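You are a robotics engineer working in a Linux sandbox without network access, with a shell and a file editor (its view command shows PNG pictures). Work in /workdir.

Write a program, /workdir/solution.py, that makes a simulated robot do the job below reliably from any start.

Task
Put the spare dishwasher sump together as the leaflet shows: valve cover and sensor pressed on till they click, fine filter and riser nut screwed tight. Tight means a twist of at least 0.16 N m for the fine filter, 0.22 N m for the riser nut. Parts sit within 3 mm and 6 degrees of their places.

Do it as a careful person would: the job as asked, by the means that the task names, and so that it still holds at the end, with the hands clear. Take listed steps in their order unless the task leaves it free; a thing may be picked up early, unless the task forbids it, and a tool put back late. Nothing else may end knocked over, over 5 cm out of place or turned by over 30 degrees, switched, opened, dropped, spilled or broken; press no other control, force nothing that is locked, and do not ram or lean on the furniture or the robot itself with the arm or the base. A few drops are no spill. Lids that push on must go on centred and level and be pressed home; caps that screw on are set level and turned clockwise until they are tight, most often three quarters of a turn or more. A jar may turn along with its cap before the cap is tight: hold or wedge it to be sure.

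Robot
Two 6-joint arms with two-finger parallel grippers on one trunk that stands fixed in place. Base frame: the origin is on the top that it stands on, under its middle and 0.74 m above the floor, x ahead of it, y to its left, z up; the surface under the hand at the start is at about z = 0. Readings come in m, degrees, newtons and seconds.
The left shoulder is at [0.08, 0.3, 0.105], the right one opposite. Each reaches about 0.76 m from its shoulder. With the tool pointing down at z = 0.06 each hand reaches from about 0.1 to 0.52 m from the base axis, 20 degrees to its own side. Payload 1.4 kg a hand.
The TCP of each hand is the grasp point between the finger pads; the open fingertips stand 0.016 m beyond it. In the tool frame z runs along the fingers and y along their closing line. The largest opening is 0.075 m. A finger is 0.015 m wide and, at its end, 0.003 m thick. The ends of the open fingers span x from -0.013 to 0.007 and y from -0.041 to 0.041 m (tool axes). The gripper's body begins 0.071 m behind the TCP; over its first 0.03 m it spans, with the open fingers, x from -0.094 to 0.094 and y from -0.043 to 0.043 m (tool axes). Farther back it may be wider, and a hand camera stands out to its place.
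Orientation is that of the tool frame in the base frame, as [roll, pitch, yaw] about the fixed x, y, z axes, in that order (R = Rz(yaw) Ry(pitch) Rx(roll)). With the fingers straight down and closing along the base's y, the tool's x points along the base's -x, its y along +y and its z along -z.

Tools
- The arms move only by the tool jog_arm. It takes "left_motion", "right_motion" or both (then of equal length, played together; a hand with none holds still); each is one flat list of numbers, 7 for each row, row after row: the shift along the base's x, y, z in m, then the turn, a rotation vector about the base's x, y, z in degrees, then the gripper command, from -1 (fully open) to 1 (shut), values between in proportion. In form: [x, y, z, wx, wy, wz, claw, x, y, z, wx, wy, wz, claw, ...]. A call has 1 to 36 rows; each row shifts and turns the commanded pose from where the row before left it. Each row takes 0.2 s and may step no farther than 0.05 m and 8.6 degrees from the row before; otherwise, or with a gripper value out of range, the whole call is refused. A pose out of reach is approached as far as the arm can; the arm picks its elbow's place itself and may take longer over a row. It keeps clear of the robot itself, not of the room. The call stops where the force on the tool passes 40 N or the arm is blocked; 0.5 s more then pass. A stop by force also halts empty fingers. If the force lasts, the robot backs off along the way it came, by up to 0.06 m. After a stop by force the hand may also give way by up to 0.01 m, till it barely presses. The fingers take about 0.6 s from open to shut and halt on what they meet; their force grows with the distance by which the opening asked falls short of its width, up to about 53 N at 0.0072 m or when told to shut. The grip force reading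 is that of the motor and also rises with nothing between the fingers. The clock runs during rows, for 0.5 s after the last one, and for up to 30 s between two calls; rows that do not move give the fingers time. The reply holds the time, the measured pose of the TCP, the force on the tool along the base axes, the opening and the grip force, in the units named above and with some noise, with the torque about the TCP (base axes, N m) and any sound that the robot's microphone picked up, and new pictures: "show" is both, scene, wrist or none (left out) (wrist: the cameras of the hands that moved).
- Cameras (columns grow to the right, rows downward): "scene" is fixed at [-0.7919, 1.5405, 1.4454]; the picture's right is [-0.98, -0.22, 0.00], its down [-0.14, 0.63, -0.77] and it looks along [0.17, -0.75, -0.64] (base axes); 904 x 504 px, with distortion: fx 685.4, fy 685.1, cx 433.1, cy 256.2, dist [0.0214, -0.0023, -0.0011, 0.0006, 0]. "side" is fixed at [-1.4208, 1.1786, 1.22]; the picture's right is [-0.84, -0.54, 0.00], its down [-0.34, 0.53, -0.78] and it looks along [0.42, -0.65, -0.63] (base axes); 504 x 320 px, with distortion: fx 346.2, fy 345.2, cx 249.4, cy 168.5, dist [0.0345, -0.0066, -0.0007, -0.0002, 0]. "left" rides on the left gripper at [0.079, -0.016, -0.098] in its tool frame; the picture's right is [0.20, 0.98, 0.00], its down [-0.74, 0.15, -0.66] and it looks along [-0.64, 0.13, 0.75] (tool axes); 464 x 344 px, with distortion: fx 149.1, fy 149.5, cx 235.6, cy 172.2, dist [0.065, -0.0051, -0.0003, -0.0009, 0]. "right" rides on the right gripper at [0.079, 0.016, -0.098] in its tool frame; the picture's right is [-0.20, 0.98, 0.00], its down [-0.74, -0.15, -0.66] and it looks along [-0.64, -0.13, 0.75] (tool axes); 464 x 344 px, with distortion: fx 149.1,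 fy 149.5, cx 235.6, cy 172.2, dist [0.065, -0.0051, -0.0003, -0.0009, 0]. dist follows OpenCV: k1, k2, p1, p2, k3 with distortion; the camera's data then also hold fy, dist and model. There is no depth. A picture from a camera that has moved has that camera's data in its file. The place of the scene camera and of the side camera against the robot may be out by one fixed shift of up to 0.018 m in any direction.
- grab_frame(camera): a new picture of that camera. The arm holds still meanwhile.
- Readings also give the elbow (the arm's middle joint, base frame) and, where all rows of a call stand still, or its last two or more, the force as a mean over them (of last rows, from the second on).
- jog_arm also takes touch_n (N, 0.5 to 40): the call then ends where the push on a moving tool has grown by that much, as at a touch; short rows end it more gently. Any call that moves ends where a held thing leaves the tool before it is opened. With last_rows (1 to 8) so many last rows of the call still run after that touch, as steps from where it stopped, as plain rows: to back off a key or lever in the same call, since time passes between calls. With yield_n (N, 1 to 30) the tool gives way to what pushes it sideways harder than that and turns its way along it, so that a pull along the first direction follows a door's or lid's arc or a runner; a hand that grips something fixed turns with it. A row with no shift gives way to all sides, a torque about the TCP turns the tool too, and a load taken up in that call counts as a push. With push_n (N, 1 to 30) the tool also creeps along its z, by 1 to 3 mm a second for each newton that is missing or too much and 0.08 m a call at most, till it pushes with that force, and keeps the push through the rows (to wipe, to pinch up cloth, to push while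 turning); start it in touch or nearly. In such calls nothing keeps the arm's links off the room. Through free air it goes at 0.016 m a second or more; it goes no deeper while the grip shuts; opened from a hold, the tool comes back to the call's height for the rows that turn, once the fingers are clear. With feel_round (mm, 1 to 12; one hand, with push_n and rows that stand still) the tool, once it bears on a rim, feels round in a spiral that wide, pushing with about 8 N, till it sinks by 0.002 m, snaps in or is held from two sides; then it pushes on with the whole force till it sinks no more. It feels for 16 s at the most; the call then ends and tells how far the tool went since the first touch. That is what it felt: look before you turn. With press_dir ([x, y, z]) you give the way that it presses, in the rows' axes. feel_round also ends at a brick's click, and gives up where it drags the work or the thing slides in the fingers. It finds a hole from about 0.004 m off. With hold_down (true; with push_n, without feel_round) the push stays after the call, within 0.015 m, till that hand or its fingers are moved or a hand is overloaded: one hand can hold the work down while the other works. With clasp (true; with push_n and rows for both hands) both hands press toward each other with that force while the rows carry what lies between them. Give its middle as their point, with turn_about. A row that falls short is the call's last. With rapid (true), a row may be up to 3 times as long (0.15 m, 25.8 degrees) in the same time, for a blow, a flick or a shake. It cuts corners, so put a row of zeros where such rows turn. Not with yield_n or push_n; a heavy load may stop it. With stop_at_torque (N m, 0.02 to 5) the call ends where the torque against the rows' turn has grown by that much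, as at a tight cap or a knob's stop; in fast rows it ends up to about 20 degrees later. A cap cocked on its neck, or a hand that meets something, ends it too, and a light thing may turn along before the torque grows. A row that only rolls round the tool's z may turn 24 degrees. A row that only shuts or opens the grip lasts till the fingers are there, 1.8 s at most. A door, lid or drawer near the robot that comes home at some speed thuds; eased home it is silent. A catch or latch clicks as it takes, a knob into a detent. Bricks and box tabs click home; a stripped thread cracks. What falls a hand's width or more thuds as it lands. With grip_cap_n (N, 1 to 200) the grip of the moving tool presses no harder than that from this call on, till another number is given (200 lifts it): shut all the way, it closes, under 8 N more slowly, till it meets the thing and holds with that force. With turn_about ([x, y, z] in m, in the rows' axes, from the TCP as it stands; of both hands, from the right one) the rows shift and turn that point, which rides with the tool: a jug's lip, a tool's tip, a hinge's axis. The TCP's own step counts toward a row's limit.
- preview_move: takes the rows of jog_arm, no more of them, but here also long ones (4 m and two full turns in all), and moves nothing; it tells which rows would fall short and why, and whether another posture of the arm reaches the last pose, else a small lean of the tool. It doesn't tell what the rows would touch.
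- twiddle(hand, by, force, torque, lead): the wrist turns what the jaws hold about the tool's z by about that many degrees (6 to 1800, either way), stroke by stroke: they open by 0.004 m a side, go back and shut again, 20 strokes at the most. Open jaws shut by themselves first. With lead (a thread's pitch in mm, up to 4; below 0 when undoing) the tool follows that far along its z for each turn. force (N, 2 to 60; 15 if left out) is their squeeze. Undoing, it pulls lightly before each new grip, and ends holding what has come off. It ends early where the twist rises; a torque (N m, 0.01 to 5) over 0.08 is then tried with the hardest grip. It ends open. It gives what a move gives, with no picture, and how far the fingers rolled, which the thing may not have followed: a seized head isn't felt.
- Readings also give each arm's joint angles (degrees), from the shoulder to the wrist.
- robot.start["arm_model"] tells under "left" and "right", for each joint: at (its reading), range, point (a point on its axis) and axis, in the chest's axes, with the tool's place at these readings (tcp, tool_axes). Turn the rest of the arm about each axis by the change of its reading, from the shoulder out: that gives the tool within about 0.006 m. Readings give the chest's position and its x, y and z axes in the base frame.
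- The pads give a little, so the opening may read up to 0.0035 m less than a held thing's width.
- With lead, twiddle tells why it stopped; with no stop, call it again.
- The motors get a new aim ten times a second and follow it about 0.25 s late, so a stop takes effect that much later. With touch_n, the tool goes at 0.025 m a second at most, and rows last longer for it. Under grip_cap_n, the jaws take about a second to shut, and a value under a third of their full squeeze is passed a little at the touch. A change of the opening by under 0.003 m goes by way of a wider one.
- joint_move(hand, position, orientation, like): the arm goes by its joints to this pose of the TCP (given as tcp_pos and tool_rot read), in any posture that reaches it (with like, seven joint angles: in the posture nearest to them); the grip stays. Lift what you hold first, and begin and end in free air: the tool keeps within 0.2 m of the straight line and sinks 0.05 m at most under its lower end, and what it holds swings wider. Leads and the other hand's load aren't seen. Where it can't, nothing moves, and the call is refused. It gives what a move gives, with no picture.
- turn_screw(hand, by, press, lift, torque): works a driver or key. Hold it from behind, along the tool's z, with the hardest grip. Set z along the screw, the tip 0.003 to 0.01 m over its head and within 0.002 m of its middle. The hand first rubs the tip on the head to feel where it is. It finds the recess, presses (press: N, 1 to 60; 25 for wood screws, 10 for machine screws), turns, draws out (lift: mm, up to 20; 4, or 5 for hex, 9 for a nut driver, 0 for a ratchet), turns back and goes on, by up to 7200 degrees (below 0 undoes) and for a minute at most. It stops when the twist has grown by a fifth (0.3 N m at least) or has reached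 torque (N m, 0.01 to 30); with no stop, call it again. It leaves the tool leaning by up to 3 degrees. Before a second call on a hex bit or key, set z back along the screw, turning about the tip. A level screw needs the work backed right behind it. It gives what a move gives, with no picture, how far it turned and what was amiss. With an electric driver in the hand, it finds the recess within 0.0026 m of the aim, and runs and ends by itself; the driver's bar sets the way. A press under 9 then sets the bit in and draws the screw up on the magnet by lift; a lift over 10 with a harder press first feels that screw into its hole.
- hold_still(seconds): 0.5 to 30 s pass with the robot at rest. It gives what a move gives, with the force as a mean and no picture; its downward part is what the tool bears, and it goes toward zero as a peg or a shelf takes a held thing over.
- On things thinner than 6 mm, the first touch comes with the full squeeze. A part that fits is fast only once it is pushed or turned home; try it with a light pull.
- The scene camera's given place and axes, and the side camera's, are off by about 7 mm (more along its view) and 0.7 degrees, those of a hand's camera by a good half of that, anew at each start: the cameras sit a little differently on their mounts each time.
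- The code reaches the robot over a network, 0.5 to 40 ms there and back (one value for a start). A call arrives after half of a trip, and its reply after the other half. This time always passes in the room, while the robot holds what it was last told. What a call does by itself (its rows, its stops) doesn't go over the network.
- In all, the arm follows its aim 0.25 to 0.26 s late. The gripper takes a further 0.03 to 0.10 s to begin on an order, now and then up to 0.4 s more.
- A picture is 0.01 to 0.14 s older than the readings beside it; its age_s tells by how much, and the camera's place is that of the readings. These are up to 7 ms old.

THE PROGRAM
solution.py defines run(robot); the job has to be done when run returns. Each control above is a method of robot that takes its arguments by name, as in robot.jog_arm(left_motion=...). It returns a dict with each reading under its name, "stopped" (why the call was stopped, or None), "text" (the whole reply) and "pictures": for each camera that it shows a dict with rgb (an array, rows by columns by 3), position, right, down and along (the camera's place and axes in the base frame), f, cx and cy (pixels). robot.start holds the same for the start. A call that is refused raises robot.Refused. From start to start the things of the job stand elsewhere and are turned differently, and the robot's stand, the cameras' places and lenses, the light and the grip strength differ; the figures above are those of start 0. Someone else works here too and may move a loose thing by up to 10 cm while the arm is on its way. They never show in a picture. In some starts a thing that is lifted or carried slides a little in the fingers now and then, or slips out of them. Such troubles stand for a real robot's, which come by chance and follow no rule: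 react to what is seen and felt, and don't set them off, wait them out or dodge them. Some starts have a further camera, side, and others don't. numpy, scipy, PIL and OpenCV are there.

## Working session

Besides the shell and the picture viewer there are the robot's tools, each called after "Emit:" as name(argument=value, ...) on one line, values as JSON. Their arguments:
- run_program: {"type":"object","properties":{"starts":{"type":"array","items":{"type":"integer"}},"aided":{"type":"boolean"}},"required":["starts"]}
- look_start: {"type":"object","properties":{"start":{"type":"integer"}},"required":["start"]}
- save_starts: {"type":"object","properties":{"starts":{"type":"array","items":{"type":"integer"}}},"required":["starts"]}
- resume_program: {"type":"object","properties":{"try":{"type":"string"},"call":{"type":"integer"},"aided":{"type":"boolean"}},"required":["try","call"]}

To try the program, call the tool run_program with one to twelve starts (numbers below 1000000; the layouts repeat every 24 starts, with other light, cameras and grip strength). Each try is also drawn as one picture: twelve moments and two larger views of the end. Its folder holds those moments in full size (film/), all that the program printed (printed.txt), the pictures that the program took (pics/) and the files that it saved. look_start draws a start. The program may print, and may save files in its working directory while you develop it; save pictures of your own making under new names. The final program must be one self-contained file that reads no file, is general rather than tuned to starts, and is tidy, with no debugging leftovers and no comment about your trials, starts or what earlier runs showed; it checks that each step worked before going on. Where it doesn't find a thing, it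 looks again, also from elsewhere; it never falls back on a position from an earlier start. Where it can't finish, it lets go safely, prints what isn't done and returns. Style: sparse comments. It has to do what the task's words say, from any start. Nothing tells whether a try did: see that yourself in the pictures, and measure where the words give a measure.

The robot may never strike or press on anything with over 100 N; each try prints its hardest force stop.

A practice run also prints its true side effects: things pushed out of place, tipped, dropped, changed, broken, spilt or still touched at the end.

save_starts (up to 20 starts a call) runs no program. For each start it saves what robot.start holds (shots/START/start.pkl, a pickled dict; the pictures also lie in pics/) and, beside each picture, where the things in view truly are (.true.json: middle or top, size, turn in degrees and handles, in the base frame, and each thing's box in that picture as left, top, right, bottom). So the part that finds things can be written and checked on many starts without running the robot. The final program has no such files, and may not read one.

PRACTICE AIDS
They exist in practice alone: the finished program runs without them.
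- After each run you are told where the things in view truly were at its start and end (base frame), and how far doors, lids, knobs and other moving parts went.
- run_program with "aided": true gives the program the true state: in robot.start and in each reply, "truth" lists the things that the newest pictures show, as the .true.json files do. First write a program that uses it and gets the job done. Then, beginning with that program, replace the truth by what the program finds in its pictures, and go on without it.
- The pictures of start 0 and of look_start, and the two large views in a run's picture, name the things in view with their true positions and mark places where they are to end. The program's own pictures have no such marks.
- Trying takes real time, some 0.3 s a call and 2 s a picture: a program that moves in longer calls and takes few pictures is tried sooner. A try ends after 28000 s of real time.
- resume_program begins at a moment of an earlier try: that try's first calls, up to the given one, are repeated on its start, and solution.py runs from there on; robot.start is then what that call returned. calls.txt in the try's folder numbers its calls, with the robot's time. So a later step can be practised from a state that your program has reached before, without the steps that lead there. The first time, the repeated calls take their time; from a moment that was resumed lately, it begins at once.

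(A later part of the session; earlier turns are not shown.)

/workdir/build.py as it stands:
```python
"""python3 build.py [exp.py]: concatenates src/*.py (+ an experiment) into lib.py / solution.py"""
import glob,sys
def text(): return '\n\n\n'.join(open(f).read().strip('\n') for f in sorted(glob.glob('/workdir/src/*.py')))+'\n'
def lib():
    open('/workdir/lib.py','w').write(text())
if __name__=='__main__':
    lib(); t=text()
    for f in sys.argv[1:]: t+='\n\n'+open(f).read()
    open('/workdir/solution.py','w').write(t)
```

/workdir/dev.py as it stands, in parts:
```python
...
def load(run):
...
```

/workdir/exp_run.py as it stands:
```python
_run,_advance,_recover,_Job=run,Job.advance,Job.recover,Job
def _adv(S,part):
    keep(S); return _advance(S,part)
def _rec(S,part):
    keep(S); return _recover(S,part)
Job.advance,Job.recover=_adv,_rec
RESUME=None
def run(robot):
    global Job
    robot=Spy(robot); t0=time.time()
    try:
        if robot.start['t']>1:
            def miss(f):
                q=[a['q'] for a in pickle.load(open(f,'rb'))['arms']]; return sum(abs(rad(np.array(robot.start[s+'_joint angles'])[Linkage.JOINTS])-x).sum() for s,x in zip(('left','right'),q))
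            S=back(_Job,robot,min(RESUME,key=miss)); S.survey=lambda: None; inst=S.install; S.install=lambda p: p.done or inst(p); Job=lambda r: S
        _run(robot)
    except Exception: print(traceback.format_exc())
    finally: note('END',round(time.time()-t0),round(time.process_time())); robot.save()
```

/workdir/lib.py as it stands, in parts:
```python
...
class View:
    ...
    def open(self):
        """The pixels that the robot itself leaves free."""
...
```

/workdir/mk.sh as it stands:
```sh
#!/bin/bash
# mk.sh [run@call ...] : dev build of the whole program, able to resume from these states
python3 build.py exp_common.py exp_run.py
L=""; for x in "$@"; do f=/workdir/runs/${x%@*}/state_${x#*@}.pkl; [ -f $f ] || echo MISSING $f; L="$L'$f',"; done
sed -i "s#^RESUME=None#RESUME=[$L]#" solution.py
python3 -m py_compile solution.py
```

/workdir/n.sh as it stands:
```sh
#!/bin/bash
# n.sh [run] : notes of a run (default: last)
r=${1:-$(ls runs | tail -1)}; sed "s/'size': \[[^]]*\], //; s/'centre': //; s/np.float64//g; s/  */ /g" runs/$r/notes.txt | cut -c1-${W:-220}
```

```bash
cd /workdir && cat > t60.py <<'E'
import pickle,sys,numpy as np
np.set_printoptions(precision=2,suppress=True,linewidth=170)
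run=sys.argv[1]; L=pickle.load(open(f'runs/{run}/log.pkl','rb')); C=pickle.load(open(f'runs/{run}/calls.pkl','rb')); base=int(open(f'runs/{run}/base.txt').read())
for n in map(int,sys.argv[2:]):
    r=L[n-base]; c=C[n-base][1]; side='left' if 'left_motion' in c else 'right'
    rows=np.reshape(c[side+'_motion'],(-1,7)); print(n,r['stopped']); print((rows[:5,:6]*[1e3,1e3,1e3,1,1,1]), len(rows))
    for k in (n-1,n,n+1): x=L[k-base]; print('  ',k,x['t'],x[side+'_wrist_torque'],x[side+'_contact_force'],x[side+'_tool_rot'],x[side+'_grip_force'],x.get('heard'))
E
python3 t60.py 031_start90 233 291 296 343 350
```

```text
233 stopped in row 4 (left hand): the torque grew by the amount asked; the commanded pose is now the measured one
[[-0.94 -0.5  -0.14  0.27  0.37 -0.93]
 [-0.04 -0.08 -0.06 -0.05 -0.14 -2.62]
 [ 0.02  0.04 -0.09 -0.08 -0.21 -4.03]
 [ 0.03  0.08 -0.11 -0.08 -0.21 -4.03]
 [-0.05 -0.04 -0.1  -0.08 -0.21 -4.03]] 32
   232 407.9 [0.29, 0.44, -0.06] [0.9, -0.8, -0.4] [-179.2, -3.2, -115.8] 51.9 None
   233 409.1 [-0.32, -0.55, -0.03] [-0.7, 0.9, -1.1] [-179.3, -3.0, -120.0] 51.8 None
   234 410.3 [0.01, 0.02, -0.06] [0.5, -1.2, -0.1] [-179.3, -3.0, -119.6] 0.1 None
291 stopped in row 5 (left hand): the torque grew by the amount asked; the commanded pose is now the measured one
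[[-0.26  0.38  0.02 -0.    0.03 -1.16]
 [-0.03 -0.06 -0.06 -0.05 -0.14 -2.61]
 [ 0.03  0.06 -0.1  -0.08 -0.21 -4.01]
 [ 0.01  0.06 -0.11 -0.08 -0.21 -4.01]
 [-0.04 -0.02 -0.1  -0.08 -0.2  -4.01]] 32
   290 555.3 [-0.24, -0.46, 0.03] [-2.3, 0.7, 0.1] [-179.6, -3.1, -116.0] 52.2 None
   291 557.0 [0.09, 0.29, -0.08] [1.7, -0.4, -0.3] [-179.0, -3.1, -126.7] 52.1 None
   292 558.1 [-0.01, 0.03, 0.0] [0.6, 0.6, 0.0] [-179.0, -3.1, -126.4] 0.0 None
296 stopped in row 3 (left hand): the torque grew by the amount asked; the commanded pose is now the measured one
[[-0.16  0.27  0.22 -0.05 -0.06 -1.2 ]
 [-0.03 -0.06 -0.06 -0.05 -0.14 -2.61]
 [ 0.03  0.06 -0.1  -0.08 -0.21 -4.01]
 [ 0.01  0.05 -0.11 -0.08 -0.21 -4.01]
 [-0.04 -0.02 -0.1  -0.08 -0.2  -4.01]] 32
   295 561.0 [-0.29, -0.5, 0.09] [0.5, 0.0, 0.3] [-179.7, -3.1, -116.0] 52.5 None
   296 562.1 [-0.3, -0.46, 0.06] [-0.5, 0.0, 0.4] [-179.6, -3.1, -116.6] 52.3 None
   297 563.3 [0.0, -0.01, 0.01] [1.0, -0.2, -0.2] [-179.6, -3.1, -116.7] 0.1 None
343 stopped in row 15 (left hand): the torque grew by the amount asked; the commanded pose is now the measured one
[[-0.02 -0.44 -0.64 -0.01 -0.04 -1.21]
 [-0.01 -0.08 -0.05 -0.02 -0.14 -2.61]
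 [ 0.02  0.06 -0.09 -0.03 -0.21 -4.02]
 [ 0.01  0.08 -0.1  -0.03 -0.21 -4.02]
 [-0.03 -0.04 -0.09 -0.03 -0.2  -4.02]] 32
   342 623.8 [0.11, 0.57, -0.07] [3.3, 0.7, 0.2] [179.9, -2.9, -95.7] 51.5 None
   343 628.5 [-0.13, 0.08, -0.09] [1.1, 0.6, 0.5] [-177.8, -1.9, -147.4] 51.6 None
   344 629.6 [0.0, -0.02, -0.03] [0.2, -0.1, 0.2] [-177.8, -1.9, -147.5] 0.1 None
350 stopped in row 3 (left hand): the torque grew by the amount asked; the commanded pose is now the measured one
[[ 0.08 -0.34  0.46 -0.23 -0.12 -0.93]
 [-0.01 -0.07 -0.05 -0.02 -0.14 -2.61]
 [ 0.02  0.06 -0.09 -0.03 -0.21 -4.02]
 [ 0.01  0.07 -0.1  -0.03 -0.21 -4.02]
 [-0.03 -0.04 -0.09 -0.03 -0.2  -4.02]] 32
   349 635.9 [-0.02, 0.08, -0.04] [-0.3, 0.6, -0.3] [179.8, -2.7, -96.1] 52.3 None
   350 636.9 [0.07, 0.03, -0.13] [-0.2, -0.3, 0.5] [179.8, -2.7, -97.0] 52.2 None
   351 638.1 [-0.03, 0.0, 0.03] [1.2, -0.2, -0.2] [179.9, -2.8, -96.8] 0.0 None
```

```bash
cd /workdir && ./mk.sh
```

```text
(no output)
```

Emit:
run_program(starts=[120,97,100,102,103,105,106,109], aided=true)

```text
start 120: the program ran to its end; ended at 466 s after 240 calls; force stops 0; side effects: none; picture: runs/032_start120/film.png
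truly, at the start (base frame, m): spare sump unit middle [0.319, 0.159, 0.041], turned -91.0 degrees; valve ball middle [0.105, 0.045, 0.008], turned -162.0 degrees; riser seal middle [0.207, 0.387, 0.016], turned -81.0 degrees; sieve plate middle [0.227, 0.458, 0.025], turned 161.0 degrees; coarse strainer middle [0.376, -0.162, 0.029], turned 140.0 degrees; valve cover middle [0.31, -0.104, 0.012], turned 136.0 degrees; water sensor middle [0.107, -0.017, 0.01], turned -61.0 degrees; fine filter middle [0.303, -0.259, 0.034], turned -104.0 degrees; riser nut middle [0.281, -0.165, 0.013], turned 38.0 degrees; red tea towel middle [0.35, -0.327, 0.02], its own corners [[0.226, -0.326, 0.001], [0.316, -0.373, 0.001], [0.474, -0.258, 0.001], [0.396, -0.364, 0.02]], 19% lying open; blue parts tray middle [0.284, 0.399, 0.008], turned -81.0 degrees; beige parts tray middle [0.309, -0.091, 0.007], turned -88.0 degrees; sump leaflet middle [0.61, 0.17, 0.133], turned -91.0 degrees; green glass cloth middle [0.303, 0.647, 0.022], its own corners [[0.358, 0.699, 0.007], [0.318, 0.6, 0.001], [0.367, 0.617, 0.032], [0.238, 0.773, 0.001]], 25% lying open; drain pump motor middle [0.361, 0.156, -0.271], turned -90.0 degrees; spares tray middle [0.361, 0.316, -0.306], turned -90.0 degrees
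truly, at the end (base frame, m): spare sump unit middle [0.319, 0.159, 0.041], turned -91.0 degrees; riser seal middle [0.32, 0.112, 0.057], turned 21.0 degrees; sieve plate middle [0.227, 0.458, 0.025], turned 161.0 degrees; coarse strainer middle [0.376, -0.162, 0.029], turned 140.0 degrees; valve cover middle [0.273, 0.148, 0.053], turned 78.0 degrees; water sensor middle [0.27, 0.102, 0.051], turned -83.0 degrees; fine filter middle [0.303, -0.259, 0.034], turned -104.0 degrees; riser nut middle [0.281, -0.165, 0.013], turned 38.0 degrees; blue parts tray middle [0.284, 0.399, 0.008], turned -81.0 degrees; red tea towel middle [0.35, -0.327, 0.02], its own corners [[0.226, -0.326, 0.001], [0.316, -0.373, 0.001], [0.474, -0.258, 0.001], [0.396, -0.364, 0.02]], 19% lying open; green glass cloth middle [0.303, 0.647, 0.022], its own corners [[0.358, 0.699, 0.007], [0.318, 0.6, 0.001], [0.367, 0.617, 0.032], [0.238, 0.773, 0.001]], 25% lying open; beige parts tray middle [0.309, -0.091, 0.007], turned -88.0 degrees
valve ball: it is not at its place
valve cover: no hand can press the valve cover
valve cover: no hand can press the valve cover
valve cover: no hand can press the valve cover
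valve cover: no hand can press the valve cover
valve cover: no hand can press the valve cover
valve cover: no hand can press the valve cover
Stopped: the valve cover could not be fitted
Not done: valve cover, sieve plate, riser nut, fine filter, coarse strainer

start 97: the program ran to its end; ended at 712 s after 412 calls; force stops 0; side effects: none; picture: runs/032_start97/film.png
truly, at the start (base frame, m): spare sump unit middle [0.262, 0.201, 0.041], turned -87.0 degrees; riser seal middle [0.159, 0.431, 0.016], turned -87.0 degrees; sieve plate middle [0.266, 0.436, 0.026], turned -87.0 degrees; coarse strainer middle [0.095, 0.103, 0.025], turned -132.0 degrees; valve cover middle [0.074, -0.159, 0.008], turned -21.0 degrees; water sensor middle [0.105, -0.101, 0.01], turned 176.0 degrees; fine filter middle [0.403, -0.168, 0.034], turned -110.0 degrees; riser nut middle [0.216, -0.067, 0.013], turned -144.0 degrees; red tea towel middle [0.315, -0.288, 0.021], its own corners [[0.189, -0.292, 0.001], [0.281, -0.338, 0.001], [0.454, -0.237, 0.001], [0.345, -0.334, 0.023]], 19% lying open; sump leaflet middle [0.55, 0.191, 0.133], turned -90.0 degrees; beige parts tray middle [0.266, -0.044, 0.007], turned -90.0 degrees; blue parts tray middle [0.236, 0.435, 0.008], turned -87.0 degrees; green glass cloth middle [0.268, 0.682, 0.022], its own corners [[0.322, 0.734, 0.007], [0.283, 0.636, 0.001], [0.331, 0.653, 0.032], [0.203, 0.808, 0.001]], 25% lying open; drain pump motor middle [0.325, 0.191, -0.271], turned -90.0 degrees; spares tray middle [0.325, 0.351, -0.306], turned -90.0 degrees; beige narrow tray middle [0.275, -0.149, -0.305], turned -90.0 degrees
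truly, at the end (base frame, m): spare sump unit middle [0.262, 0.201, 0.041], turned -88.0 degrees; sieve plate middle [0.244, 0.2, 0.072], turned -87.0 degrees; coarse strainer middle [0.242, 0.242, 0.077], turned 92.0 degrees; fine filter middle [0.242, 0.242, 0.048], turned 36.0 degrees; riser nut middle [0.266, 0.153, 0.073], turned -138.0 degrees; red tea towel middle [0.315, -0.288, 0.021], its own corners [[0.189, -0.292, 0.001], [0.281, -0.338, 0.001], [0.454, -0.237, 0.001], [0.345, -0.334, 0.023]], 19% lying open; blue parts tray middle [0.236, 0.435, 0.008], turned -88.0 degrees; beige parts tray middle [0.266, -0.044, 0.007], turned -90.0 degrees; green glass cloth middle [0.268, 0.682, 0.022], its own corners [[0.322, 0.734, 0.007], [0.283, 0.636, 0.001], [0.331, 0.653, 0.032], [0.203, 0.808, 0.001]], 25% lying open; sump leaflet middle [0.55, 0.191, 0.133], turned -90.0 degrees
The sump is assembled.

start 100: the program ran to its end; ended at 1151 s after 554 calls; force stops 0; side effects: none; picture: runs/032_start100/film.png
truly, at the start (base frame, m): spare sump unit middle [0.287, 0.192, 0.041], turned -87.0 degrees; riser seal middle [0.194, 0.434, 0.016], turned -82.0 degrees; sieve plate middle [0.383, 0.496, 0.024], turned -140.0 degrees; coarse strainer middle [0.397, -0.183, 0.025], turned -150.0 degrees; valve cover middle [0.108, 0.0, 0.008], turned -134.0 degrees; water sensor middle [0.175, 0.029, 0.012], turned 162.0 degrees; fine filter middle [0.273, -0.096, 0.038], turned -131.0 degrees; riser nut middle [0.404, -0.045, 0.009], turned 154.0 degrees; red tea towel middle [0.315, -0.288, 0.021], its own corners [[0.189, -0.292, 0.001], [0.281, -0.338, 0.001], [0.454, -0.237, 0.001], [0.345, -0.334, 0.023]], 19% lying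 open; sump leaflet middle [0.55, 0.191, 0.133], turned -90.0 degrees; blue parts tray middle [0.271, 0.446, 0.008], turned -82.0 degrees; beige parts tray middle [0.266, -0.044, 0.007], turned -90.0 degrees; green glass cloth middle [0.268, 0.682, 0.022], its own corners [[0.322, 0.734, 0.007], [0.283, 0.636, 0.001], [0.331, 0.653, 0.032], [0.203, 0.808, 0.001]], 25% lying open; beige narrow tray middle [0.275, -0.149, -0.305], turned -90.0 degrees
truly, at the end (base frame, m): spare sump unit middle [0.288, 0.192, 0.041], turned -87.0 degrees; riser seal middle [0.293, 0.144, 0.057], turned 146.0 degrees; sieve plate middle [0.269, 0.19, 0.072], turned -87.0 degrees; coarse strainer middle [0.268, 0.232, 0.077], turned 94.0 degrees; valve cover middle [0.243, 0.177, 0.051], turned 163.0 degrees; fine filter middle [0.267, 0.233, 0.048], turned 35.0 degrees; riser nut middle [0.293, 0.144, 0.073], turned -94.0 degrees; red tea towel middle [0.315, -0.288, 0.021], its own corners [[0.189, -0.292, 0.001], [0.281, -0.338, 0.001], [0.454, -0.237, 0.001], [0.345, -0.334, 0.023]], 19% lying open; blue parts tray middle [0.27, 0.446, 0.008], turned -82.0 degrees; green glass cloth middle [0.268, 0.682, 0.022], its own corners [[0.322, 0.734, 0.007], [0.283, 0.636, 0.001], [0.331, 0.653, 0.032], [0.203, 0.808, 0.001]], 25% lying open; beige parts tray middle [0.268, -0.042, 0.007], turned -90.0 degrees; sump leaflet middle [0.55, 0.191, 0.133], turned -90.0 degrees
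water sensor: the fingers missed it
The sump is assembled.

start 102: the program ran to its end; ended at 695 s after 407 calls; force stops 0; side effects: none; picture: runs/032_start102/film.png
truly, at the start (base frame, m): spare sump unit middle [0.295, -0.202, 0.041], turned -87.0 degrees; valve ball middle [0.096, -0.554, 0.008], turned 93.0 degrees; riser seal middle [0.223, 0.037, 0.016], turned -90.0 degrees; sieve plate middle [0.169, 0.111, 0.021], turned 63.0 degrees; coarse strainer middle [0.313, -0.582, 0.025], turned 27.0 degrees; valve cover middle [0.389, -0.615, 0.008], turned -107.0 degrees; fine filter middle [0.363, -0.381, 0.038], turned -90.0 degrees; riser nut middle [0.142, -0.429, 0.009], turned 138.0 degrees; green glass cloth middle [0.303, 0.293, 0.022], its own corners [[0.358, 0.345, 0.007], [0.318, 0.247, 0.001], [0.367, 0.264, 0.032], [0.238, 0.419, 0.001]], 25% lying open; beige parts tray middle [0.301, -0.433, 0.007], turned -90.0 degrees; blue parts tray middle [0.301, 0.037, 0.008], turned -90.0 degrees; red tea towel middle [0.35, -0.677, 0.021], its own corners [[0.225, -0.681, 0.001], [0.316, -0.727, 0.001], [0.49, -0.626, 0.001], [0.38, -0.723, 0.023]], 19% lying open; spray disc middle [0.241, -0.538, -0.302], turned -90.0 degrees
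truly, at the end (base frame, m): spare sump unit middle [0.295, -0.202, 0.041], turned -87.0 degrees; riser seal middle [0.299, -0.25, 0.057], turned -116.0 degrees; sieve plate middle [0.278, -0.202, 0.072], turned -87.0 degrees; coarse strainer middle [0.275, -0.16, 0.077], turned -89.0 degrees; valve cover middle [0.25, -0.216, 0.051], turned 152.0 degrees; fine filter middle [0.275, -0.161, 0.048], turned -39.0 degrees; riser nut middle [0.299, -0.25, 0.073], turned 176.0 degrees; green glass cloth middle [0.303, 0.293, 0.022], its own corners [[0.358, 0.345, 0.007], [0.318, 0.247, 0.001], [0.367, 0.264, 0.032], [0.238, 0.419, 0.001]], 25% lying open; beige parts tray middle [0.301, -0.433, 0.007], turned -90.0 degrees; blue parts tray middle [0.302, 0.037, 0.008], turned -90.0 degrees; red tea towel middle [0.35, -0.677, 0.021], its own corners [[0.225, -0.681, 0.001], [0.316, -0.727, 0.001], [0.49, -0.626, 0.001], [0.38, -0.723, 0.023]], 19% lying open; sump leaflet middle [0.586, -0.198, 0.133], turned -90.0 degrees
The sump is assembled.

start 103: the program ran to its end; ended at 796 s after 476 calls; force stops 1, the hardest at 40 N; side effects: none; picture: runs/032_start103/film.png
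truly, at the start (base frame, m): spare sump unit middle [0.321, 0.152, 0.041], turned -87.0 degrees; valve ball middle [0.214, -0.132, 0.012], turned -53.0 degrees; riser seal middle [0.223, 0.39, 0.016], turned -90.0 degrees; sieve plate middle [0.301, 0.476, 0.025], turned -139.0 degrees; coarse strainer middle [0.394, -0.257, 0.025], turned 163.0 degrees; valve cover middle [0.429, -0.18, 0.008], turned 110.0 degrees; water sensor middle [0.171, 0.05, 0.01], turned 62.0 degrees; fine filter middle [0.296, -0.098, 0.038], turned -27.0 degrees; riser nut middle [0.293, -0.239, 0.009], turned -28.0 degrees; red tea towel middle [0.349, -0.324, 0.021], its own corners [[0.224, -0.327, 0.001], [0.316, -0.373, 0.001], [0.489, -0.273, 0.001], [0.376, -0.37, 0.022]], 19% lying open; blue parts tray middle [0.301, 0.39, 0.008], turned -90.0 degrees; beige parts tray middle [0.301, -0.079, 0.007], turned -90.0 degrees; sump leaflet middle [0.586, 0.156, 0.133], turned -90.0 degrees; linen box middle [0.311, 0.156, -0.137], turned 0.0 degrees; green glass cloth middle [0.303, 0.647, 0.022], its own corners [[0.358, 0.699, 0.007], [0.318, 0.6, 0.001], [0.367, 0.617, 0.032], [0.238, 0.773, 0.001]], 25% lying open; drain pump motor middle [0.361, 0.156, -0.271], turned -90.0 degrees
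truly, at the end (base frame, m): spare sump unit middle [0.321, 0.152, 0.041], turned -87.0 degrees; sieve plate middle [0.303, 0.15, 0.072], turned -87.0 degrees; coarse strainer middle [0.301, 0.194, 0.077], turned -87.0 degrees; fine filter middle [0.301, 0.193, 0.048], turned 27.0 degrees; riser nut middle [0.325, 0.104, 0.073], turned 78.0 degrees; blue parts tray middle [0.301, 0.39, 0.008], turned -90.0 degrees; red tea towel middle [0.349, -0.323, 0.021], its own corners [[0.224, -0.327, 0.001], [0.316, -0.373, 0.001], [0.49, -0.273, 0.001], [0.376, -0.37, 0.023]], 19% lying open; green glass cloth middle [0.303, 0.647, 0.022], its own corners [[0.358, 0.699, 0.006], [0.318, 0.6, 0.001], [0.367, 0.617, 0.032], [0.238, 0.773, 0.001]], 25% lying open; beige parts tray middle [0.301, -0.079, 0.007], turned -90.0 degrees; linen box middle [0.311, 0.156, -0.137], turned 0.0 degrees
The sump is assembled.

start 105: the program ran to its end; ended at 941 s after 560 calls; force stops 0; side effects: none; picture: runs/032_start105/film.png
truly, at the start (base frame, m): spare sump unit middle [0.352, 0.191, 0.041], turned -90.0 degrees; riser seal middle [0.259, 0.426, 0.016], turned -90.0 degrees; sieve plate middle [0.305, 0.5, 0.026], turned -40.0 degrees; coarse strainer middle [0.344, -0.097, 0.029], turned 139.0 degrees; valve cover middle [0.382, -0.024, 0.012], turned 175.0 degrees; fine filter middle [0.338, -0.228, 0.034], turned -94.0 degrees; riser nut middle [0.165, -0.126, 0.009], turned 30.0 degrees; red tea towel middle [0.387, -0.291, 0.023], its own corners [[0.265, -0.292, 0.001], [0.341, -0.338, 0.001], [0.504, -0.224, 0.001], [0.426, -0.343, 0.012]], 18% lying open; blue parts tray middle [0.337, 0.426, 0.008], turned -90.0 degrees; beige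 parts tray middle [0.337, -0.044, 0.007], turned -90.0 degrees; sump leaflet middle [0.621, 0.191, 0.133], turned -90.0 degrees; green glass cloth middle [0.339, 0.682, 0.022], its own corners [[0.393, 0.734, 0.007], [0.354, 0.636, 0.001], [0.402, 0.653, 0.032], [0.273, 0.808, 0.001]], 25% lying open; drain pump motor middle [0.396, 0.191, -0.271], turned -90.0 degrees; spares tray middle [0.396, 0.351, -0.306], turned -90.0 degrees; beige narrow tray middle [0.346, -0.149, -0.305], turned -90.0 degrees; spray disc middle [0.276, -0.149, -0.302], turned -90.0 degrees
truly, at the end (base frame, m): spare sump unit middle [0.351, 0.191, 0.041], turned -90.0 degrees; riser seal middle [0.353, 0.143, 0.057], turned 124.0 degrees; sieve plate middle [0.334, 0.19, 0.072], turned -90.0 degrees; coarse strainer middle [0.334, 0.232, 0.077], turned 89.0 degrees; valve cover middle [0.306, 0.179, 0.051], turned 111.0 degrees; fine filter middle [0.334, 0.233, 0.048], turned -73.0 degrees; riser nut middle [0.354, 0.143, 0.073], turned 102.0 degrees; blue parts tray middle [0.335, 0.426, 0.008], turned -90.0 degrees; red tea towel middle [0.387, -0.291, 0.023], its own corners [[0.265, -0.292, 0.001], [0.341, -0.338, 0.001], [0.504, -0.224, 0.001], [0.426, -0.343, 0.012]], 18% lying open; green glass cloth middle [0.339, 0.682, 0.022], its own corners [[0.393, 0.734, 0.007], [0.354, 0.636, 0.001], [0.402, 0.653, 0.032], [0.273, 0.808, 0.001]], 25% lying open; beige parts tray middle [0.337, -0.044, 0.007], turned -90.0 degrees
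fine filter: it does not go in
The sump is assembled.

start 106: the program ran to its end; ended at 905 s after 508 calls; force stops 0; side effects: none; picture: runs/032_start106/film.png
truly, at the start (base frame, m): spare sump unit middle [0.307, 0.01, 0.041], turned -91.0 degrees; riser seal middle [0.22, 0.247, 0.016], turned -91.0 degrees; sieve plate middle [0.328, 0.244, 0.026], turned -91.0 degrees; coarse strainer middle [0.348, -0.324, 0.029], turned -19.0 degrees; valve cover middle [0.323, -0.396, 0.008], turned 175.0 degrees; fine filter middle [0.374, -0.198, 0.038], turned -97.0 degrees; riser nut middle [0.224, -0.193, 0.013], turned 132.0 degrees; blue parts tray middle [0.298, 0.245, 0.008], turned -91.0 degrees; beige parts tray middle [0.306, -0.243, 0.007], turned -97.0 degrees; red tea towel middle [0.35, -0.465, 0.021], its own corners [[0.224, -0.469, 0.001], [0.315, -0.515, 0.001], [0.489, -0.411, 0.003], [0.381, -0.513, 0.018]], 19% lying open; green glass cloth middle [0.303, 0.505, 0.022], its own corners [[0.358, 0.557, 0.007], [0.318, 0.459, 0.001], [0.367, 0.476, 0.032], [0.238, 0.631, 0.001]], 25% lying open; sump leaflet middle [0.586, 0.014, 0.133], turned -90.0 degrees; grey narrow tray middle [0.311, 0.354, -0.305], turned -90.0 degrees; beige narrow tray middle [0.311, -0.326, -0.305], turned -90.0 degrees
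truly, at the end (base frame, m): spare sump unit middle [0.307, 0.01, 0.041], turned -91.0 degrees; riser seal middle [0.308, -0.038, 0.057], turned 117.0 degrees; sieve plate middle [0.289, 0.01, 0.072], turned -91.0 degrees; coarse strainer middle [0.291, 0.052, 0.077], turned -92.0 degrees; valve cover middle [0.261, -0.001, 0.051], turned 95.0 degrees; fine filter middle [0.29, 0.052, 0.048], turned 147.0 degrees; riser nut middle [0.308, -0.038, 0.073], turned 67.0 degrees; green glass cloth middle [0.303, 0.505, 0.022], its own corners [[0.358, 0.557, 0.007], [0.318, 0.459, 0.001], [0.367, 0.476, 0.032], [0.238, 0.631, 0.001]], 25% lying open; red tea towel middle [0.352, -0.468, 0.02], its own corners [[0.222, -0.47, 0.001], [0.315, -0.515, 0.001], [0.49, -0.412, 0.001], [0.389, -0.517, 0.01]], 18% lying open; blue parts tray middle [0.298, 0.245, 0.008], turned -92.0 degrees; beige parts tray middle [0.306, -0.242, 0.007], turned -97.0 degrees
valve cover: the fingers missed it
The sump is assembled.

start 109: the program ran to its end; ended at 729 s after 418 calls; force stops 0; side effects: none; picture: runs/032_start109/film.png
truly, at the start (base frame, m): spare sump unit middle [0.315, 0.167, 0.041], turned -87.0 degrees; riser seal middle [0.21, 0.397, 0.016], turned -87.0 degrees; sieve plate middle [0.318, 0.402, 0.026], turned -87.0 degrees; coarse strainer middle [0.344, -0.231, 0.025], turned 144.0 degrees; valve cover middle [0.067, 0.168, 0.008], turned -67.0 degrees; water sensor middle [0.255, -0.06, 0.014], turned -115.0 degrees; fine filter middle [0.363, -0.027, 0.038], turned -90.0 degrees; riser nut middle [0.434, -0.08, 0.009], turned -116.0 degrees; red tea towel middle [0.351, -0.324, 0.021], its own corners [[0.224, -0.328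, 0.001], [0.316, -0.373, 0.001], [0.481, -0.265, 0.001], [0.381, -0.372, 0.021]], 19% lying open; blue parts tray middle [0.288, 0.4, 0.008], turned -87.0 degrees; beige parts tray middle [0.301, -0.079, 0.007], turned -90.0 degrees; sump leaflet middle [0.586, 0.156, 0.133], turned -90.0 degrees; green glass cloth middle [0.303, 0.647, 0.022], its own corners [[0.358, 0.699, 0.007], [0.318, 0.6, 0.001], [0.367, 0.617, 0.032], [0.238, 0.773, 0.001]], 25% lying open; beige narrow tray middle [0.311, -0.184, -0.305], turned -90.0 degrees
truly, at the end (base frame, m): spare sump unit middle [0.315, 0.167, 0.041], turned -87.0 degrees; riser seal middle [0.319, 0.118, 0.057], turned 168.0 degrees; sieve plate middle [0.297, 0.165, 0.072], turned -88.0 degrees; coarse strainer middle [0.295, 0.209, 0.077], turned 92.0 degrees; valve cover middle [0.269, 0.153, 0.051], turned -44.0 degrees; fine filter middle [0.295, 0.208, 0.048], turned 47.0 degrees; riser nut middle [0.319, 0.119, 0.073], turned 37.0 degrees; blue parts tray middle [0.288, 0.401, 0.008], turned -87.0 degrees; red tea towel middle [0.351, -0.324, 0.021], its own corners [[0.224, -0.328, 0.001], [0.316, -0.373, 0.001], [0.481, -0.265, 0.001], [0.381, -0.372, 0.021]], 19% lying open; green glass cloth middle [0.303, 0.647, 0.022], its own corners [[0.358, 0.699, 0.007], [0.318, 0.6, 0.001], [0.367, 0.617, 0.032], [0.238, 0.773, 0.001]], 25% lying open; beige parts tray middle [0.301, -0.079, 0.007], turned -90.0 degrees; sump leaflet middle [0.586, 0.156, 0.133], turned -90.0 degrees
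The sump is assembled.
```

```bash
cd /workdir; cat sm.sh; ./sm.sh 032 | cut -c1-200; W=170 ./n.sh 032_start120 | grep -v ' spot ' | sed -n 1,60p
```

```text
#!/bin/bash
# sm.sh [prefix] : events of all runs with this prefix (default: last)
p=${1:-$(ls runs | tail -1 | cut -c1-3)}
for r in runs/${p}_*; do echo "== $r"; grep -a "TROUBLE\|STOP\|END\|find" $r/notes.txt | sed 's/  */ /g; s/np.float64//g; s/array//g' | cut -c1-${W:-170}; done
== runs/032_start100
118 find water sensor (([261.4, -2.4, 13.5]), (179.99589156962261))
128 find water sensor (([260.5, -0.6, 12.3]), (78.35151940259718))
151 find water sensor (([259. , -0.7, 17.9]), (179.9962518346053))
161 TROUBLE water sensor the fingers missed it
166 find_sump 0.82 [ 0.2 0.3 0.1 0.1 -2.4 1.1]
174 find water sensor (([373.8, 6.9, 12.2]), (85.93000745698878))
196 find water sensor (([258.5, 2.3, 13.5]), (179.999927655592))
206 find water sensor (([258.9, -0.1, 12.1]), (87.74248344567351))
232 find water sensor (([221.2, -41.8, 12.4]), (93.19217440656021))
254 find water sensor (([219.7, -39.3, 13.5]), (4.00455336570039e-06))
554 END 1865 215
== runs/032_start102
407 END 1322 65
== runs/032_start103
67 STOP stopped in row 2 (left hand): the force on the tool passed its limit at 40 N (the readings are from after the stop); the commanded pose is now the measured one
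476 END 1369 67
== runs/032_start105
109 find water sensor (([160.2, 1.4, 8.1]), (90.72565058692972))
130 find water sensor (([163.4, -0.1, 9.5]), (0.001200616742576323))
452 TROUBLE fine filter it does not go in
463 find_sump 0.71 [ 0.4 0.1 1.3 0.6 -1.9 -1.8]
560 END 1728 99
== runs/032_start106
152 find valve cover (([ 320. , -393.3, 8. ]), (0.0005608337639661587))
161 TROUBLE valve cover the fingers missed it
167 find_sump 0.94 [ 0. -0.4 0. -0.4 0.9 0. ]
203 find valve cover (([ 305.9, -420.7, 8. ]), (0.0002285674994942557))
241 find valve cover (([ 306., -420., 8.]), (7.792760202002266e-05))
508 END 1594 72
== runs/032_start109
212 find riser nut (([ 53.4, -89.3, 9. ]), (0.0006346484922344657))
418 END 1302 63
== runs/032_start120
110 TROUBLE valve ball it is not at its place
115 find_sump 0.57 [ 0.3 -0.2 1.4 -1.7 -0.6 -1.9]
121 find valve ball (([275.9, 143.7, 53.1]), (0.7848904053466988))
184 TROUBLE valve cover no hand can press the valve cover
189 find_sump 0.55 [ 0.3 -0.1 -0.8 0.8 -2. 1.5]
196 find valve cover (([276.9, 142.9, 52.8]), (0.08840282094539938))
196 TROUBLE valve cover no hand can press the valve cover
201 find_sump 0.56 [-0.7 0.6 1.3 -4.5 -1.1 3.3]
207 find valve cover (([276.1, 143.4, 54. ]), (0.18695672195306315))
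207 TROUBLE valve cover no hand can press the valve cover
211 find_sump 0.81 [ 1.2 -1.1 -1.4 6.8 -0.6 -4.3]
217 find valve cover (([277.2, 142.1, 52.6]), (0.28860016344030837))
217 TROUBLE valve cover no hand can press the valve cover
221 find_sump 0.52 [ 0.1 0.5 0.2 -1.8 1.2 -0. ]
228 find valve cover (([277.2, 142.8, 53.1]), (0.17346366751897346))
228 TROUBLE valve cover no hand can press the valve cover
233 find_sump 0.5 [-0.7 0.2 0.7 -4.4 2.7 0.1]
239 find valve cover (([276.7, 143.1, 53.9]), (0.1430921952985179))
239 TROUBLE valve cover no hand can press the valve cover
240 END 770 52
== runs/032_start97
412 END 1254 61
48 KEEP
51 hover riser seal 0.73 [-0.4 0.2 0. 0.1 0.1 0. ]
57 down [-0.2 -0.6 -1.3 0.2 -1.6 -1.1]
59 grip 0.0065 33.5 [-0.7 -0.5 0.1 -4.9 0.8 4.3]
61 inhand 0.94 [-0.5 0.9 -0.9 35.2 95.6 -5.6] 0.0065 (array([-5.7, 3.8, -0.6]), 9)
64 inhand 0.8 [ 1.3 -0.7 -1.1 56.2 34.2 4.1] 0.0062 (array([-2.3, 4.6, -0.8]), 16)
64 sump 0.76 [-0.7 -0.4 -0.1 1.2 -0. -1.3]
69 in [-0.9 0.4 6.6 1. -0.4 1.5] [ 0.5 0.7 -0.1]
70 draw [-0.1 0.4 5.8 0.9 -0.4 3.3] [-2.4 1.6 3.7]
74 sump 0.76 [-0.9 -0.4 -0.1 0.9 -0.3 -2.3]
74 place riser seal 0.71 [ -0.8 0.4 24.6 -89.5 -325.9 -1.1] {[0.318, 0.111, 0.08], 'tilt': 25} 0.9
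74 KEEP
81 press [ 4.1 -1.1 19.7 -6.2 -18.1 -0.7] [-1.3 0.5 0. ] 
83 sump 0.83 [ 0.2 -0.9 0.5 -1.3 0.8 -0.5]
83 place riser seal 0.8 [ -0.8 -0.7 20.2 18.4 -109.3 -0.2] {[0.32, 0.111, 0.078], 'tilt': 13} 0.82
89 press [-0.5 0.7 2.6 -4.1 -0.3 1.5] [ 1.2 -0.4 0.4] 
91 sump 0.94 [ 0.4 -0.5 0.4 -0.7 0.1 -0.6]
91 place riser seal 0.89 [-0.3 0.5 2.3 -4.3 -1.3 0. ] {[0.32, 0.112, 0.057], 'tilt': 0} 0.71
91 KEEP
93 hover valve ball 1 [ 0. -0. 0.1 -0. -0. 0. ]
95 down [0.3 0.9 0.3 1.1 0.6 2.6]
98 grip 0.0143 28.8 [-0.5 -0.3 0.6 -2.5 -0.5 -2.5]
100 inhand 0.9 [-0.8 0.2 -0.1 -0.1 -0.5 -0. ] 0.0143 (array([-2.6, 2.9, 0.7]), 7)
102 inhand 0.73 [-0.5 0.4 0.1 -0.2 -0.1 -0.3] 0.0143 (array([-3.7, 3.7, 1.1]), 7)
102 sump 0.93 [ 0.4 0.4 0.3 -0.4 0.5 3.7]
107 in [ 0.9 -0.9 0.3 1.7 -3.7 -2. ] [ 0.5 -0.2 -0.5]
110 sump 0.97 [-0.3 0.3 0.3 -1.4 0.9 1.9]
110 place valve ball 0.94 [-0.3 0.3 -0.2 -1. -1.1 0. ] {[0.273, 0.148, 0.048], 'tilt': 43} 0.42
110 TROUBLE valve ball it is not at its place
110 KEEP
115 find_sump 0.57 [ 0.3 -0.2 1.4 -1.7 -0.6 -1.9]
121 sump 0.97 [-1.6 0.5 -1. 0.8 1. 5.1]
121 place valve ball 1 [ -0.6 0.3 3.9 -6.8 -13.3 -0. ] {[0.273, 0.148, 0.048], 'tilt': 43} 0.92
121 find valve ball (array([275.9, 143.7, 53.1]), (0.7848904053466988))
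121 KEEP
121 KEEP
124 hover water sensor 0.69 [ 0.8 0. -0. 0.1 -0.1 -0. ]
130 down [-0.7 0.6 -4.2 13. -3.5 3.7]
132 grip 0.0146 38.2 [-0.4 -0.4 1.5 -0.5 -1.4 -3.7]
134 inhand 0.63 [ -0.5 0.3 0. 1.6 -43.8 0.3] 0.0146 (array([-1.6, 2.6, -0.2]), 2)
136 inhand 0.79 [ 0.7 0.2 -0.6 31.3 28.2 0.7] 0.0146 (array([-3.6, 3.5, -0.2]), 2)
136 sump 0.9 [ 0.3 0.4 -1.2 -0.5 0.6 1.8]
139 peck [ 0.1 0.2 4.8 4.4 -1.6 0.6] [0.5 0.1 1.7]
142 sump 0.85 [-0.9 -0.4 -0.9 -0.4 1.3 -3.9]
142 place water sensor 0.53 [ 0.8 0.2 1. -3.4 8.4 0. ] {[0.27, 0.102, 0.052], 'tilt': 0} 0.97
142 KEEP
149 press [ 0.3 -0.2 -3.4 -16. -7.4 -2.9] [ 0.2 0.3 10.5] snap
151 sump 0.83 [-0.8 -0.3 -0.7 -0.2 0.7 1.9]
151 place water sensor 0.52 [ 0.3 -0. 0.5 -14.3 3. 0.1] {[0.27, 0.102, 0.051], 'tilt': 0} 0.97
151 KEEP
153 hover valve cover 0.78 [-0.2 0. -0.1 -0. -0.1 -0. ]
158 down [ 0.7 1.2 -4. 4. 5.4 6.7]
163 grip 0.0282 36.6 [-0.4 1.6 -2.1 6. 2.6 -2. ]
165 inhand 0.53 [-0.8 0.1 0.5 -1.3 13.4 0.1] 0.0282 (array([-1.7, 4.3, 0.8]), 0)
167 inhand 0.91 [ 0.4 0. -1. -1.1 -31.7 -0.1] 0.0282 (array([-4.5, 4.8, 0.2]), 0)
167 sump 0.8 [ 0.2 0.3 -1.2 -0.8 -0.1 2.2]
169 peck [-0.2 0.7 0.4 0.5 9.9 1.3] [-0.2 -0.2 4.7]
170 peck [-0.4 0.2 0.3 -1.5 -0.2 3. ] [ 0.7 -1.4 4.1]
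171 peck [-1.5 0.7 0.4 5.9 4.2 -4. ] [ 2.2 -0.4 5.3]
172 peck [ 0.4 -1.1 0.1 1.3 -3. -0.6] [ 1.5 -1.4 4.1]
```

```bash
cd /workdir && W=170 ./n.sh 032_start120 | grep -v ' spot ' | sed -n 60,80p; sed -n 80,140p off.py; ls runs/032_start120/*.pkl; W=170 ./n.sh 032_start103 | grep -v ' spot ' | sed -n 1,22p
```

```text
172 peck [ 0.4 -1.1 0.1 1.3 -3. -0.6] [ 1.5 -1.4 4.1]
173 peck [ 0.6 -0.4 0.2 1.8 -1.5 1.2] [ 0.4 -0.5 3.5]
174 peck [-1.6 0.5 0.8 1.8 -1.5 1.2] [ 1.4 -2.2 5.2]
175 more [-1.7 0.3 0.9 1.9 -1.5 -0.5] [ 2. -1.3 6.7]
176 peck [ 0.1 0.1 0.1 -2.1 -2. -2.3] [ 1.7 -0.6 6.4]
177 peck [ 0.3 0. 0. -0.3 2.8 -4. ] [-0.2 0.3 4.4]
178 peck [-0.9 -0.1 0.2 -1.4 -0.3 -0.5] [-1.3 -0.1 3.4]
179 peck [ 0.5 -0. 0.1 -0.9 1.3 1.3] [ 2.2 -0.6 4.9]
180 peck [-0.2 0.9 2.6 -0.9 1.3 1.3] [0.1 0.8 1.3]
181 more [-0.7 0.4 5.9 1.4 2.3 -0.5] [-0.9 0.6 -0.7]
184 sump 0.83 [-0.2 0.3 -0.9 0.8 0.7 2.4]
184 place valve cover 0.88 [ 0.2 0. 2.2 9.1 -5.3 3.6] {[0.273, 0.148, 0.053], 'tilt': 0} 0.96
184 KEEP
184 TROUBLE valve cover no hand can press the valve cover
184 KEEP
189 find_sump 0.55 [ 0.3 -0.1 -0.8 0.8 -2. 1.5]
196 sump 0.72 [-2. 0.7 0.1 0. 1.4 1.2]
196 place valve cover 1 [ 0. -0.3 1.7 1.6 -0.3 -0. ] {[0.273, 0.148, 0.053], 'tilt': 0} 0.96
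196 find valve cover (array([276.9, 142.9, 52.8]), (0.08840282094539938))
196 KEEP
196 TROUBLE valve cover no hand can press the valve cover
def overlay(v,items,P,half=0.03,px=500):
    im,f=crop(v,P,half,px)
    for (shape,pose,*scr),col in zip(items,[(0,255,0),(255,0,0),(0,255,255),(255,0,255)]*3):
        dots(im,f(visible_edges(shape,pose,v,scr[0] if scr else ())[1][:,:3]),col)
    return label(im,v.i)
def handler(path,cls=None):
    import types
    g=dict(vars(_lib)); exec(open('exp_common.py').read(),g); return g['back'](cls or Handler,None,path)
class Replay:
    """answers with the logged replies"""
    class Refused(Exception): pass
    def __init__(s,run): s.L=pickle.load(open(f'runs/{run}/log.pkl','rb')); s.start=s.L[0]; s.i=0
    def jog_arm(s,**k): s.i+=1; return s.L[s.i]
def plan_view(S,extra=(),out='v/a.png',z=0.01,lo=(-0.15,-0.75),hi=(0.7,0.75),step=0.0012,views=None):
    grid=lattice(lo,hi,step,z); im=top_view(views or S.views,grid)[0].clip(0,255).astype(np.uint8)[...,::-1].copy()
    for sol,col in ((S.walls,(255,0,255)),(S.cloths,(0,255,255)),(S.things()+S.furniture,(0,255,0))):
        m=np.zeros(grid.shape[:2],bool)
        for h in (0.002,0.013,0.03): m|=gap(sol,grid*[1,1,0]+UP*h)<0
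        im[m&~morphed(m,-1)]=col
    for P,r in extra:
        for p,rr in zip(P,r): cv2.circle(im,(int((p[1]-lo[1])/step),int((p[0]-lo[0])/step)),max(1,int(rr/step)),(255,255,0),1)
    im=np.ascontiguousarray(im[::-1,::-1]); cv2.imwrite(out,im); return im
SURVEYS=['008_start24','026_start25','008_start26','024_start27','025_start28','024_start29','008_start30','025_start31','025_start32','025_start33','025_start34','026_start35','026_start36','026_start37','008_start38','026_start39','026_start40','008_start41']+['026_start%d'%n for n in range(42,48)]
def surv(run,cls=None):
    """the scene of a run's survey, calibrated, with sump roughly known; S.truth"""
    f=f'runs/{run}/surv.pkl'
    if not os.path.exists(f):
        L=pickle.load(open(f'runs/{run}/log.pkl','rb')); st=sorted(int(s.split('_')[-1][:-4]) for s in glob.glob(f'runs/{run}/state_*.pkl'))
        L=L[:st[0]+1] if st and not run.startswith('008') else L
        class R: start=L[0]
        S=Scene(R); S.views=[View(a,S.arms,r) for r in L for a in S.arms if a.side in r.get('pictures',{})]
        c=f'runs/{run}/cal.pkl'
        if not os.path.exists(c):
            calibrate(S.arms,S.views[:20],True); [v.update() for v in S.views]; calibrate(S.arms,S.views,False); pickle.dump(([a.errors for a in S.arms],[v.slop for v in S.views]),open(c,'wb'))
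        E,sl=pickle.load(open(c,'rb'))
        for a,e in zip(S.arms,E): a.errors=e
        for v,s in zip(S.views,sl): v.slop=s; v.update()
        sump=fit(SUMP,search(SUMP,S.views[:20]),S.views[4:20],ON_TABLE).pose
        pickle.dump((L,E,sl,sump),open(f,'wb'))
    L,E,sl,sump=pickle.load(open(f,'rb'))
    class R: start=L[0]
    S=(cls or Job)(R); S.views=[]
    for a,e in zip(S.arms,E): a.errors=e; a.note(L[-1])
    for i,r in enumerate(L):
        for a in S.arms:
            if a.side in r.get('pictures',{}): S.views.append(View(a,S.arms,r)); S.views[-1].i=i
    for v,s in zip(S.views,sl): v.slop=s; v.update()
    S.sump=sump; S.truth=truth(L); S.first={}
    for r in L[::-1]:
        for t in r.get('truth',[]): S.first[t['name']]=t
    return S
def charted(n,cls=None):
    run=SURVEYS[n]; S=surv(run,cls); P,S.sump,T,H=pickle.load(open(f'runs/{run}/chart.pkl','rb'))
    for p,x in zip(S.parts,P): p.pose=x
    S.trays={t:x for (p,t),x in zip(TRAYS,T)}
    def make(x): o=Heap.__new__(Heap); o.__dict__.update(x); return o
    S.walls,S.cloths=[make(H[0])],[make(h) for h in H[1:]]; S.shift=(np.array(S.truth['spare sump unit']['centre'])-carry(S.sump,[0.0155,0,0.041]))*[1,1,0]
    S.where=lambda p: np.array(S.truth[p.name]['centre'])-S.shift
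    return S
runs/032_start120/calls.pkl
runs/032_start120/log.pkl
runs/032_start120/state_110.pkl
runs/032_start120/state_121.pkl
runs/032_start120/state_142.pkl
runs/032_start120/state_151.pkl
runs/032_start120/state_184.pkl
runs/032_start120/state_196.pkl
runs/032_start120/state_207.pkl
runs/032_start120/state_217.pkl
runs/032_start120/state_228.pkl
runs/032_start120/state_239.pkl
runs/032_start120/state_48.pkl
runs/032_start120/state_74.pkl
runs/032_start120/state_91.pkl
48 KEEP
51 hover riser seal 0.71 [-0.5 -0.6 0. 0. -0.1 -0. ]
53 down [ 0.5 -0.3 -1.3 -0.1 -0.3 5.9]
55 grip 0.0062 41.5 [-0.5 -0.1 0. 4.6 2.6 -1.1]
57 inhand 0.7 [-1. 1. -1.3 43.1 72.2 -6.7] 0.0062 (array([-1.2, -1.3, -0.1]), 10)
59 inhand 0.81 [ 1.1 -0.2 -1. 38.7 23.6 4.3] 0.0062 (array([-2. , -3.6, -1.4]), 17)
59 sump 0.88 [-1.1 -0.2 0.1 1.4 0.7 -2.9]
64 in [-1. 0.8 5.5 -4.5 -6.5 -0.8] [ 0.4 -1.7 4.3]
65 draw [-0.5 0.9 4.5 -3.5 -5.1 0.7] [-3.8 2.5 7.6]
67 STOP stopped in row 2 (left hand): the force on the tool passed its limit at 40 N (the readings are from after the stop); the commanded pose is now the measured one
69 sump 0.93 [-1. -0.2 -0. 1. 0.5 -0.5]
69 place riser seal 0.79 [ -0.6 0.6 25. 2.3 -409.3 -9.3] {[0.323, 0.104, 0.08], 'tilt': 27} 0.94
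69 KEEP
74 press [ 3.2 0.9 21.3 -0.7 -17.7 -0.3] [0.5 0.1 0.1] 
76 sump 0.95 [-0.3 -1. 0.2 -0.3 1.4 -0.8]
76 place riser seal 1 [ -0. 0.1 21.5 -10.2 -184. -10.2] {[0.325, 0.104, 0.077], 'tilt': 13} 0.86
81 press [ 0.1 -0.3 4.5 -4. -9.1 -2.2] [ 1.6 -1.2 1. ] 
83 sump 0.94 [-0.2 -0.5 0.2 -0.2 1.1 -1.7]
83 place riser seal 0.88 [-0.3 0.2 2.3 -6.7 -1.5 0. ] {[0.325, 0.104, 0.057], 'tilt': 0} 0.8
88 press [ 0.4 -0.7 1.2 -2.6 -2.7 -1.7] [-1.1 -0.1 0.7] 
90 sump 0.99 [-0.1 0.1 0.2 -0.4 0.5 1.2]
90 place riser seal 0.9 [-0.2 -0. 2.1 1.7 -6.3 -0. ] {[0.325, 0.104, 0.057], 'tilt': 0} 0.86
```

```bash
cd /workdir && cat > t61.py <<'E'
import pickle,sys,numpy as np
np.set_printoptions(precision=1,suppress=True,linewidth=190)
run=sys.argv[1]; L=pickle.load(open(f'runs/{run}/log.pkl','rb')); C=pickle.load(open(f'runs/{run}/calls.pkl','rb')); base=int(open(f'runs/{run}/base.txt').read())
for n in range(int(sys.argv[2]),int(sys.argv[3])+1):
    r=L[n-base]; c=C[n-base][1]; side='left' if 'left_motion' in c else 'right'
    rows=np.reshape(c[side+'_motion'],(-1,7)); print(n,r['t'],side[0],len(rows),rows[:,:6].sum(0)*[1e3,1e3,1e3,1,1,1],{k:v for k,v in c.items() if 'motion' not in k},'| tcp',1e3*np.array(r[side+'_tcp_pos']),np.array(r[side+'_tool_rot']),'F',np.array(r[side+'_contact_force']),'w %.1f/%.1f'%(1e3*r[side+'_grip_width'],37.5*(1-rows[-1,6])),r[side+'_grip_force'],(r['stopped'] or '')[:60],r.get('heard') or '')
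E
python3 t61.py 032_start103 60 69; grep -ah "place valve ball" runs/0[23]*/notes.txt | awk '{print $NF}' | sort -n | tr '\n' ' '; echo; for p in "riser seal" "water sensor" "valve cover" "riser nut" "coarse strainer"; do echo $p; grep -ah "place $p" runs/0{29,30,31,32}*/notes.txt | awk '{print $NF}' | sort -n | head -12 | tr '\n' ' '; echo; done
```

```text
60 151.2 l 1 [ -2.8  -1.3 -10.4  -2.   -1.1  -0.6] {} | tcp [327.2 100.5 108.2] [155.2   7.9  55.4] F [ 2.2 -2.5  0.7] w 6.2/0.0 40.6  
61 151.9 l 1 [-0.1 -0.1 -1.2  0.   0.2 -0. ] {} | tcp [327.3  99.6 106.8] [155.1   7.9  55.3] F [ 1.  -0.2  0.9] w 6.2/0.0 40.8  
62 152.6 l 1 [-0.2  0.8  0.2  0.1  0.3  0.1] {} | tcp [326.  100.6 105.9] [155.6   8.1  55.4] F [0.3 0.4 0. ] w 6.2/0.0 40.6  
63 153.3 l 1 [ 1.1 -0.2  1.1 -0.1 -0.2  0. ] {} | tcp [326.2 100.5 105.9] [155.6   8.1  55.4] F [-0.5 -0.3 -0.7] w 6.2/0.0 41.0  
64 154.1 l 1 [ 0.9 -0.2 -6.9 -0.1 -0.2  0. ] {'touch_n': 7} | tcp [327.1 100.5 105.5] [154.9   8.   55.3] F [ 0.4 -1.7  4.3] w 6.2/0.0 41.4  
65 154.9 l 1 [ 3.3 -2.3 -6.   0.3  0.4  0. ] {} | tcp [327.6 100.6 104.5] [155.    8.   55.4] F [-3.8  2.5  7.6] w 6.2/0.0 41.3  
66 155.6 l 1 [-2.   1.7 -0.   0.   0.  -0. ] {} | tcp [327.6 101.2 104.1] [155.1   7.9  55.4] F [-2.9  1.2  4.2] w 6.2/0.0 41.8  
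67 156.3 l 2 [0. 0. 0. 0. 0. 0.] {} | tcp [327.1 101.2 100.5] [155.9   7.8  55.5] F [ 0.3 -0.6  0.8] w 15.2/15.2 0.0 stopped in row 2 (left hand): the force on the tool passed i 
68 157.3 l 2 [-10.    6.8  27.5   0.    0.   -0. ] {} | tcp [316.7 108.5 125.5] [156.    7.9  55.4] F [ 2.   0.  -0.4] w 15.2/15.2 0.1  
69 158.0 l 1 [0. 0. 0. 0. 0. 0.] {'show': 'wrist'} | tcp [316.7 108.6 125.5] [156.    7.9  55.5] F [ 0.8  0.  -1.1] w 15.2/15.2 0.0  
-0.1] ] ] 0.42 0.47 0.47 0.47 0.48 0.5 0.5 0.52 0.52 0.52 0.53 0.53 0.54 0.55 0.55 0.56 0.57 0.58 0.59 0.59 0.6 0.63 0.64 0.68 0.68 0.68 0.69 0.71 0.71 0.71 0.74 0.77 0.77 0.78 0.79 0.79 0.86 0.87 0.88 0.92 
riser seal
0.71 0.72 0.72 0.73 0.73 0.73 0.73 0.73 0.74 0.75 0.75 0.75 
water sensor
0.82 0.95 0.95 0.95 0.95 0.96 0.96 0.96 0.96 0.96 0.96 0.96 
valve cover
0.54 0.95 0.95 0.95 0.95 0.95 0.95 0.95 0.95 0.95 0.95 0.95 
riser nut
0.83 0.83 0.92 0.93 0.93 0.94 0.94 0.94 0.94 0.94 0.95 0.95 
coarse strainer
0 0.75 0.91 0.91 0.91 0.91 0.92 0.92 0.92 0.92 0.92 0.92 
```

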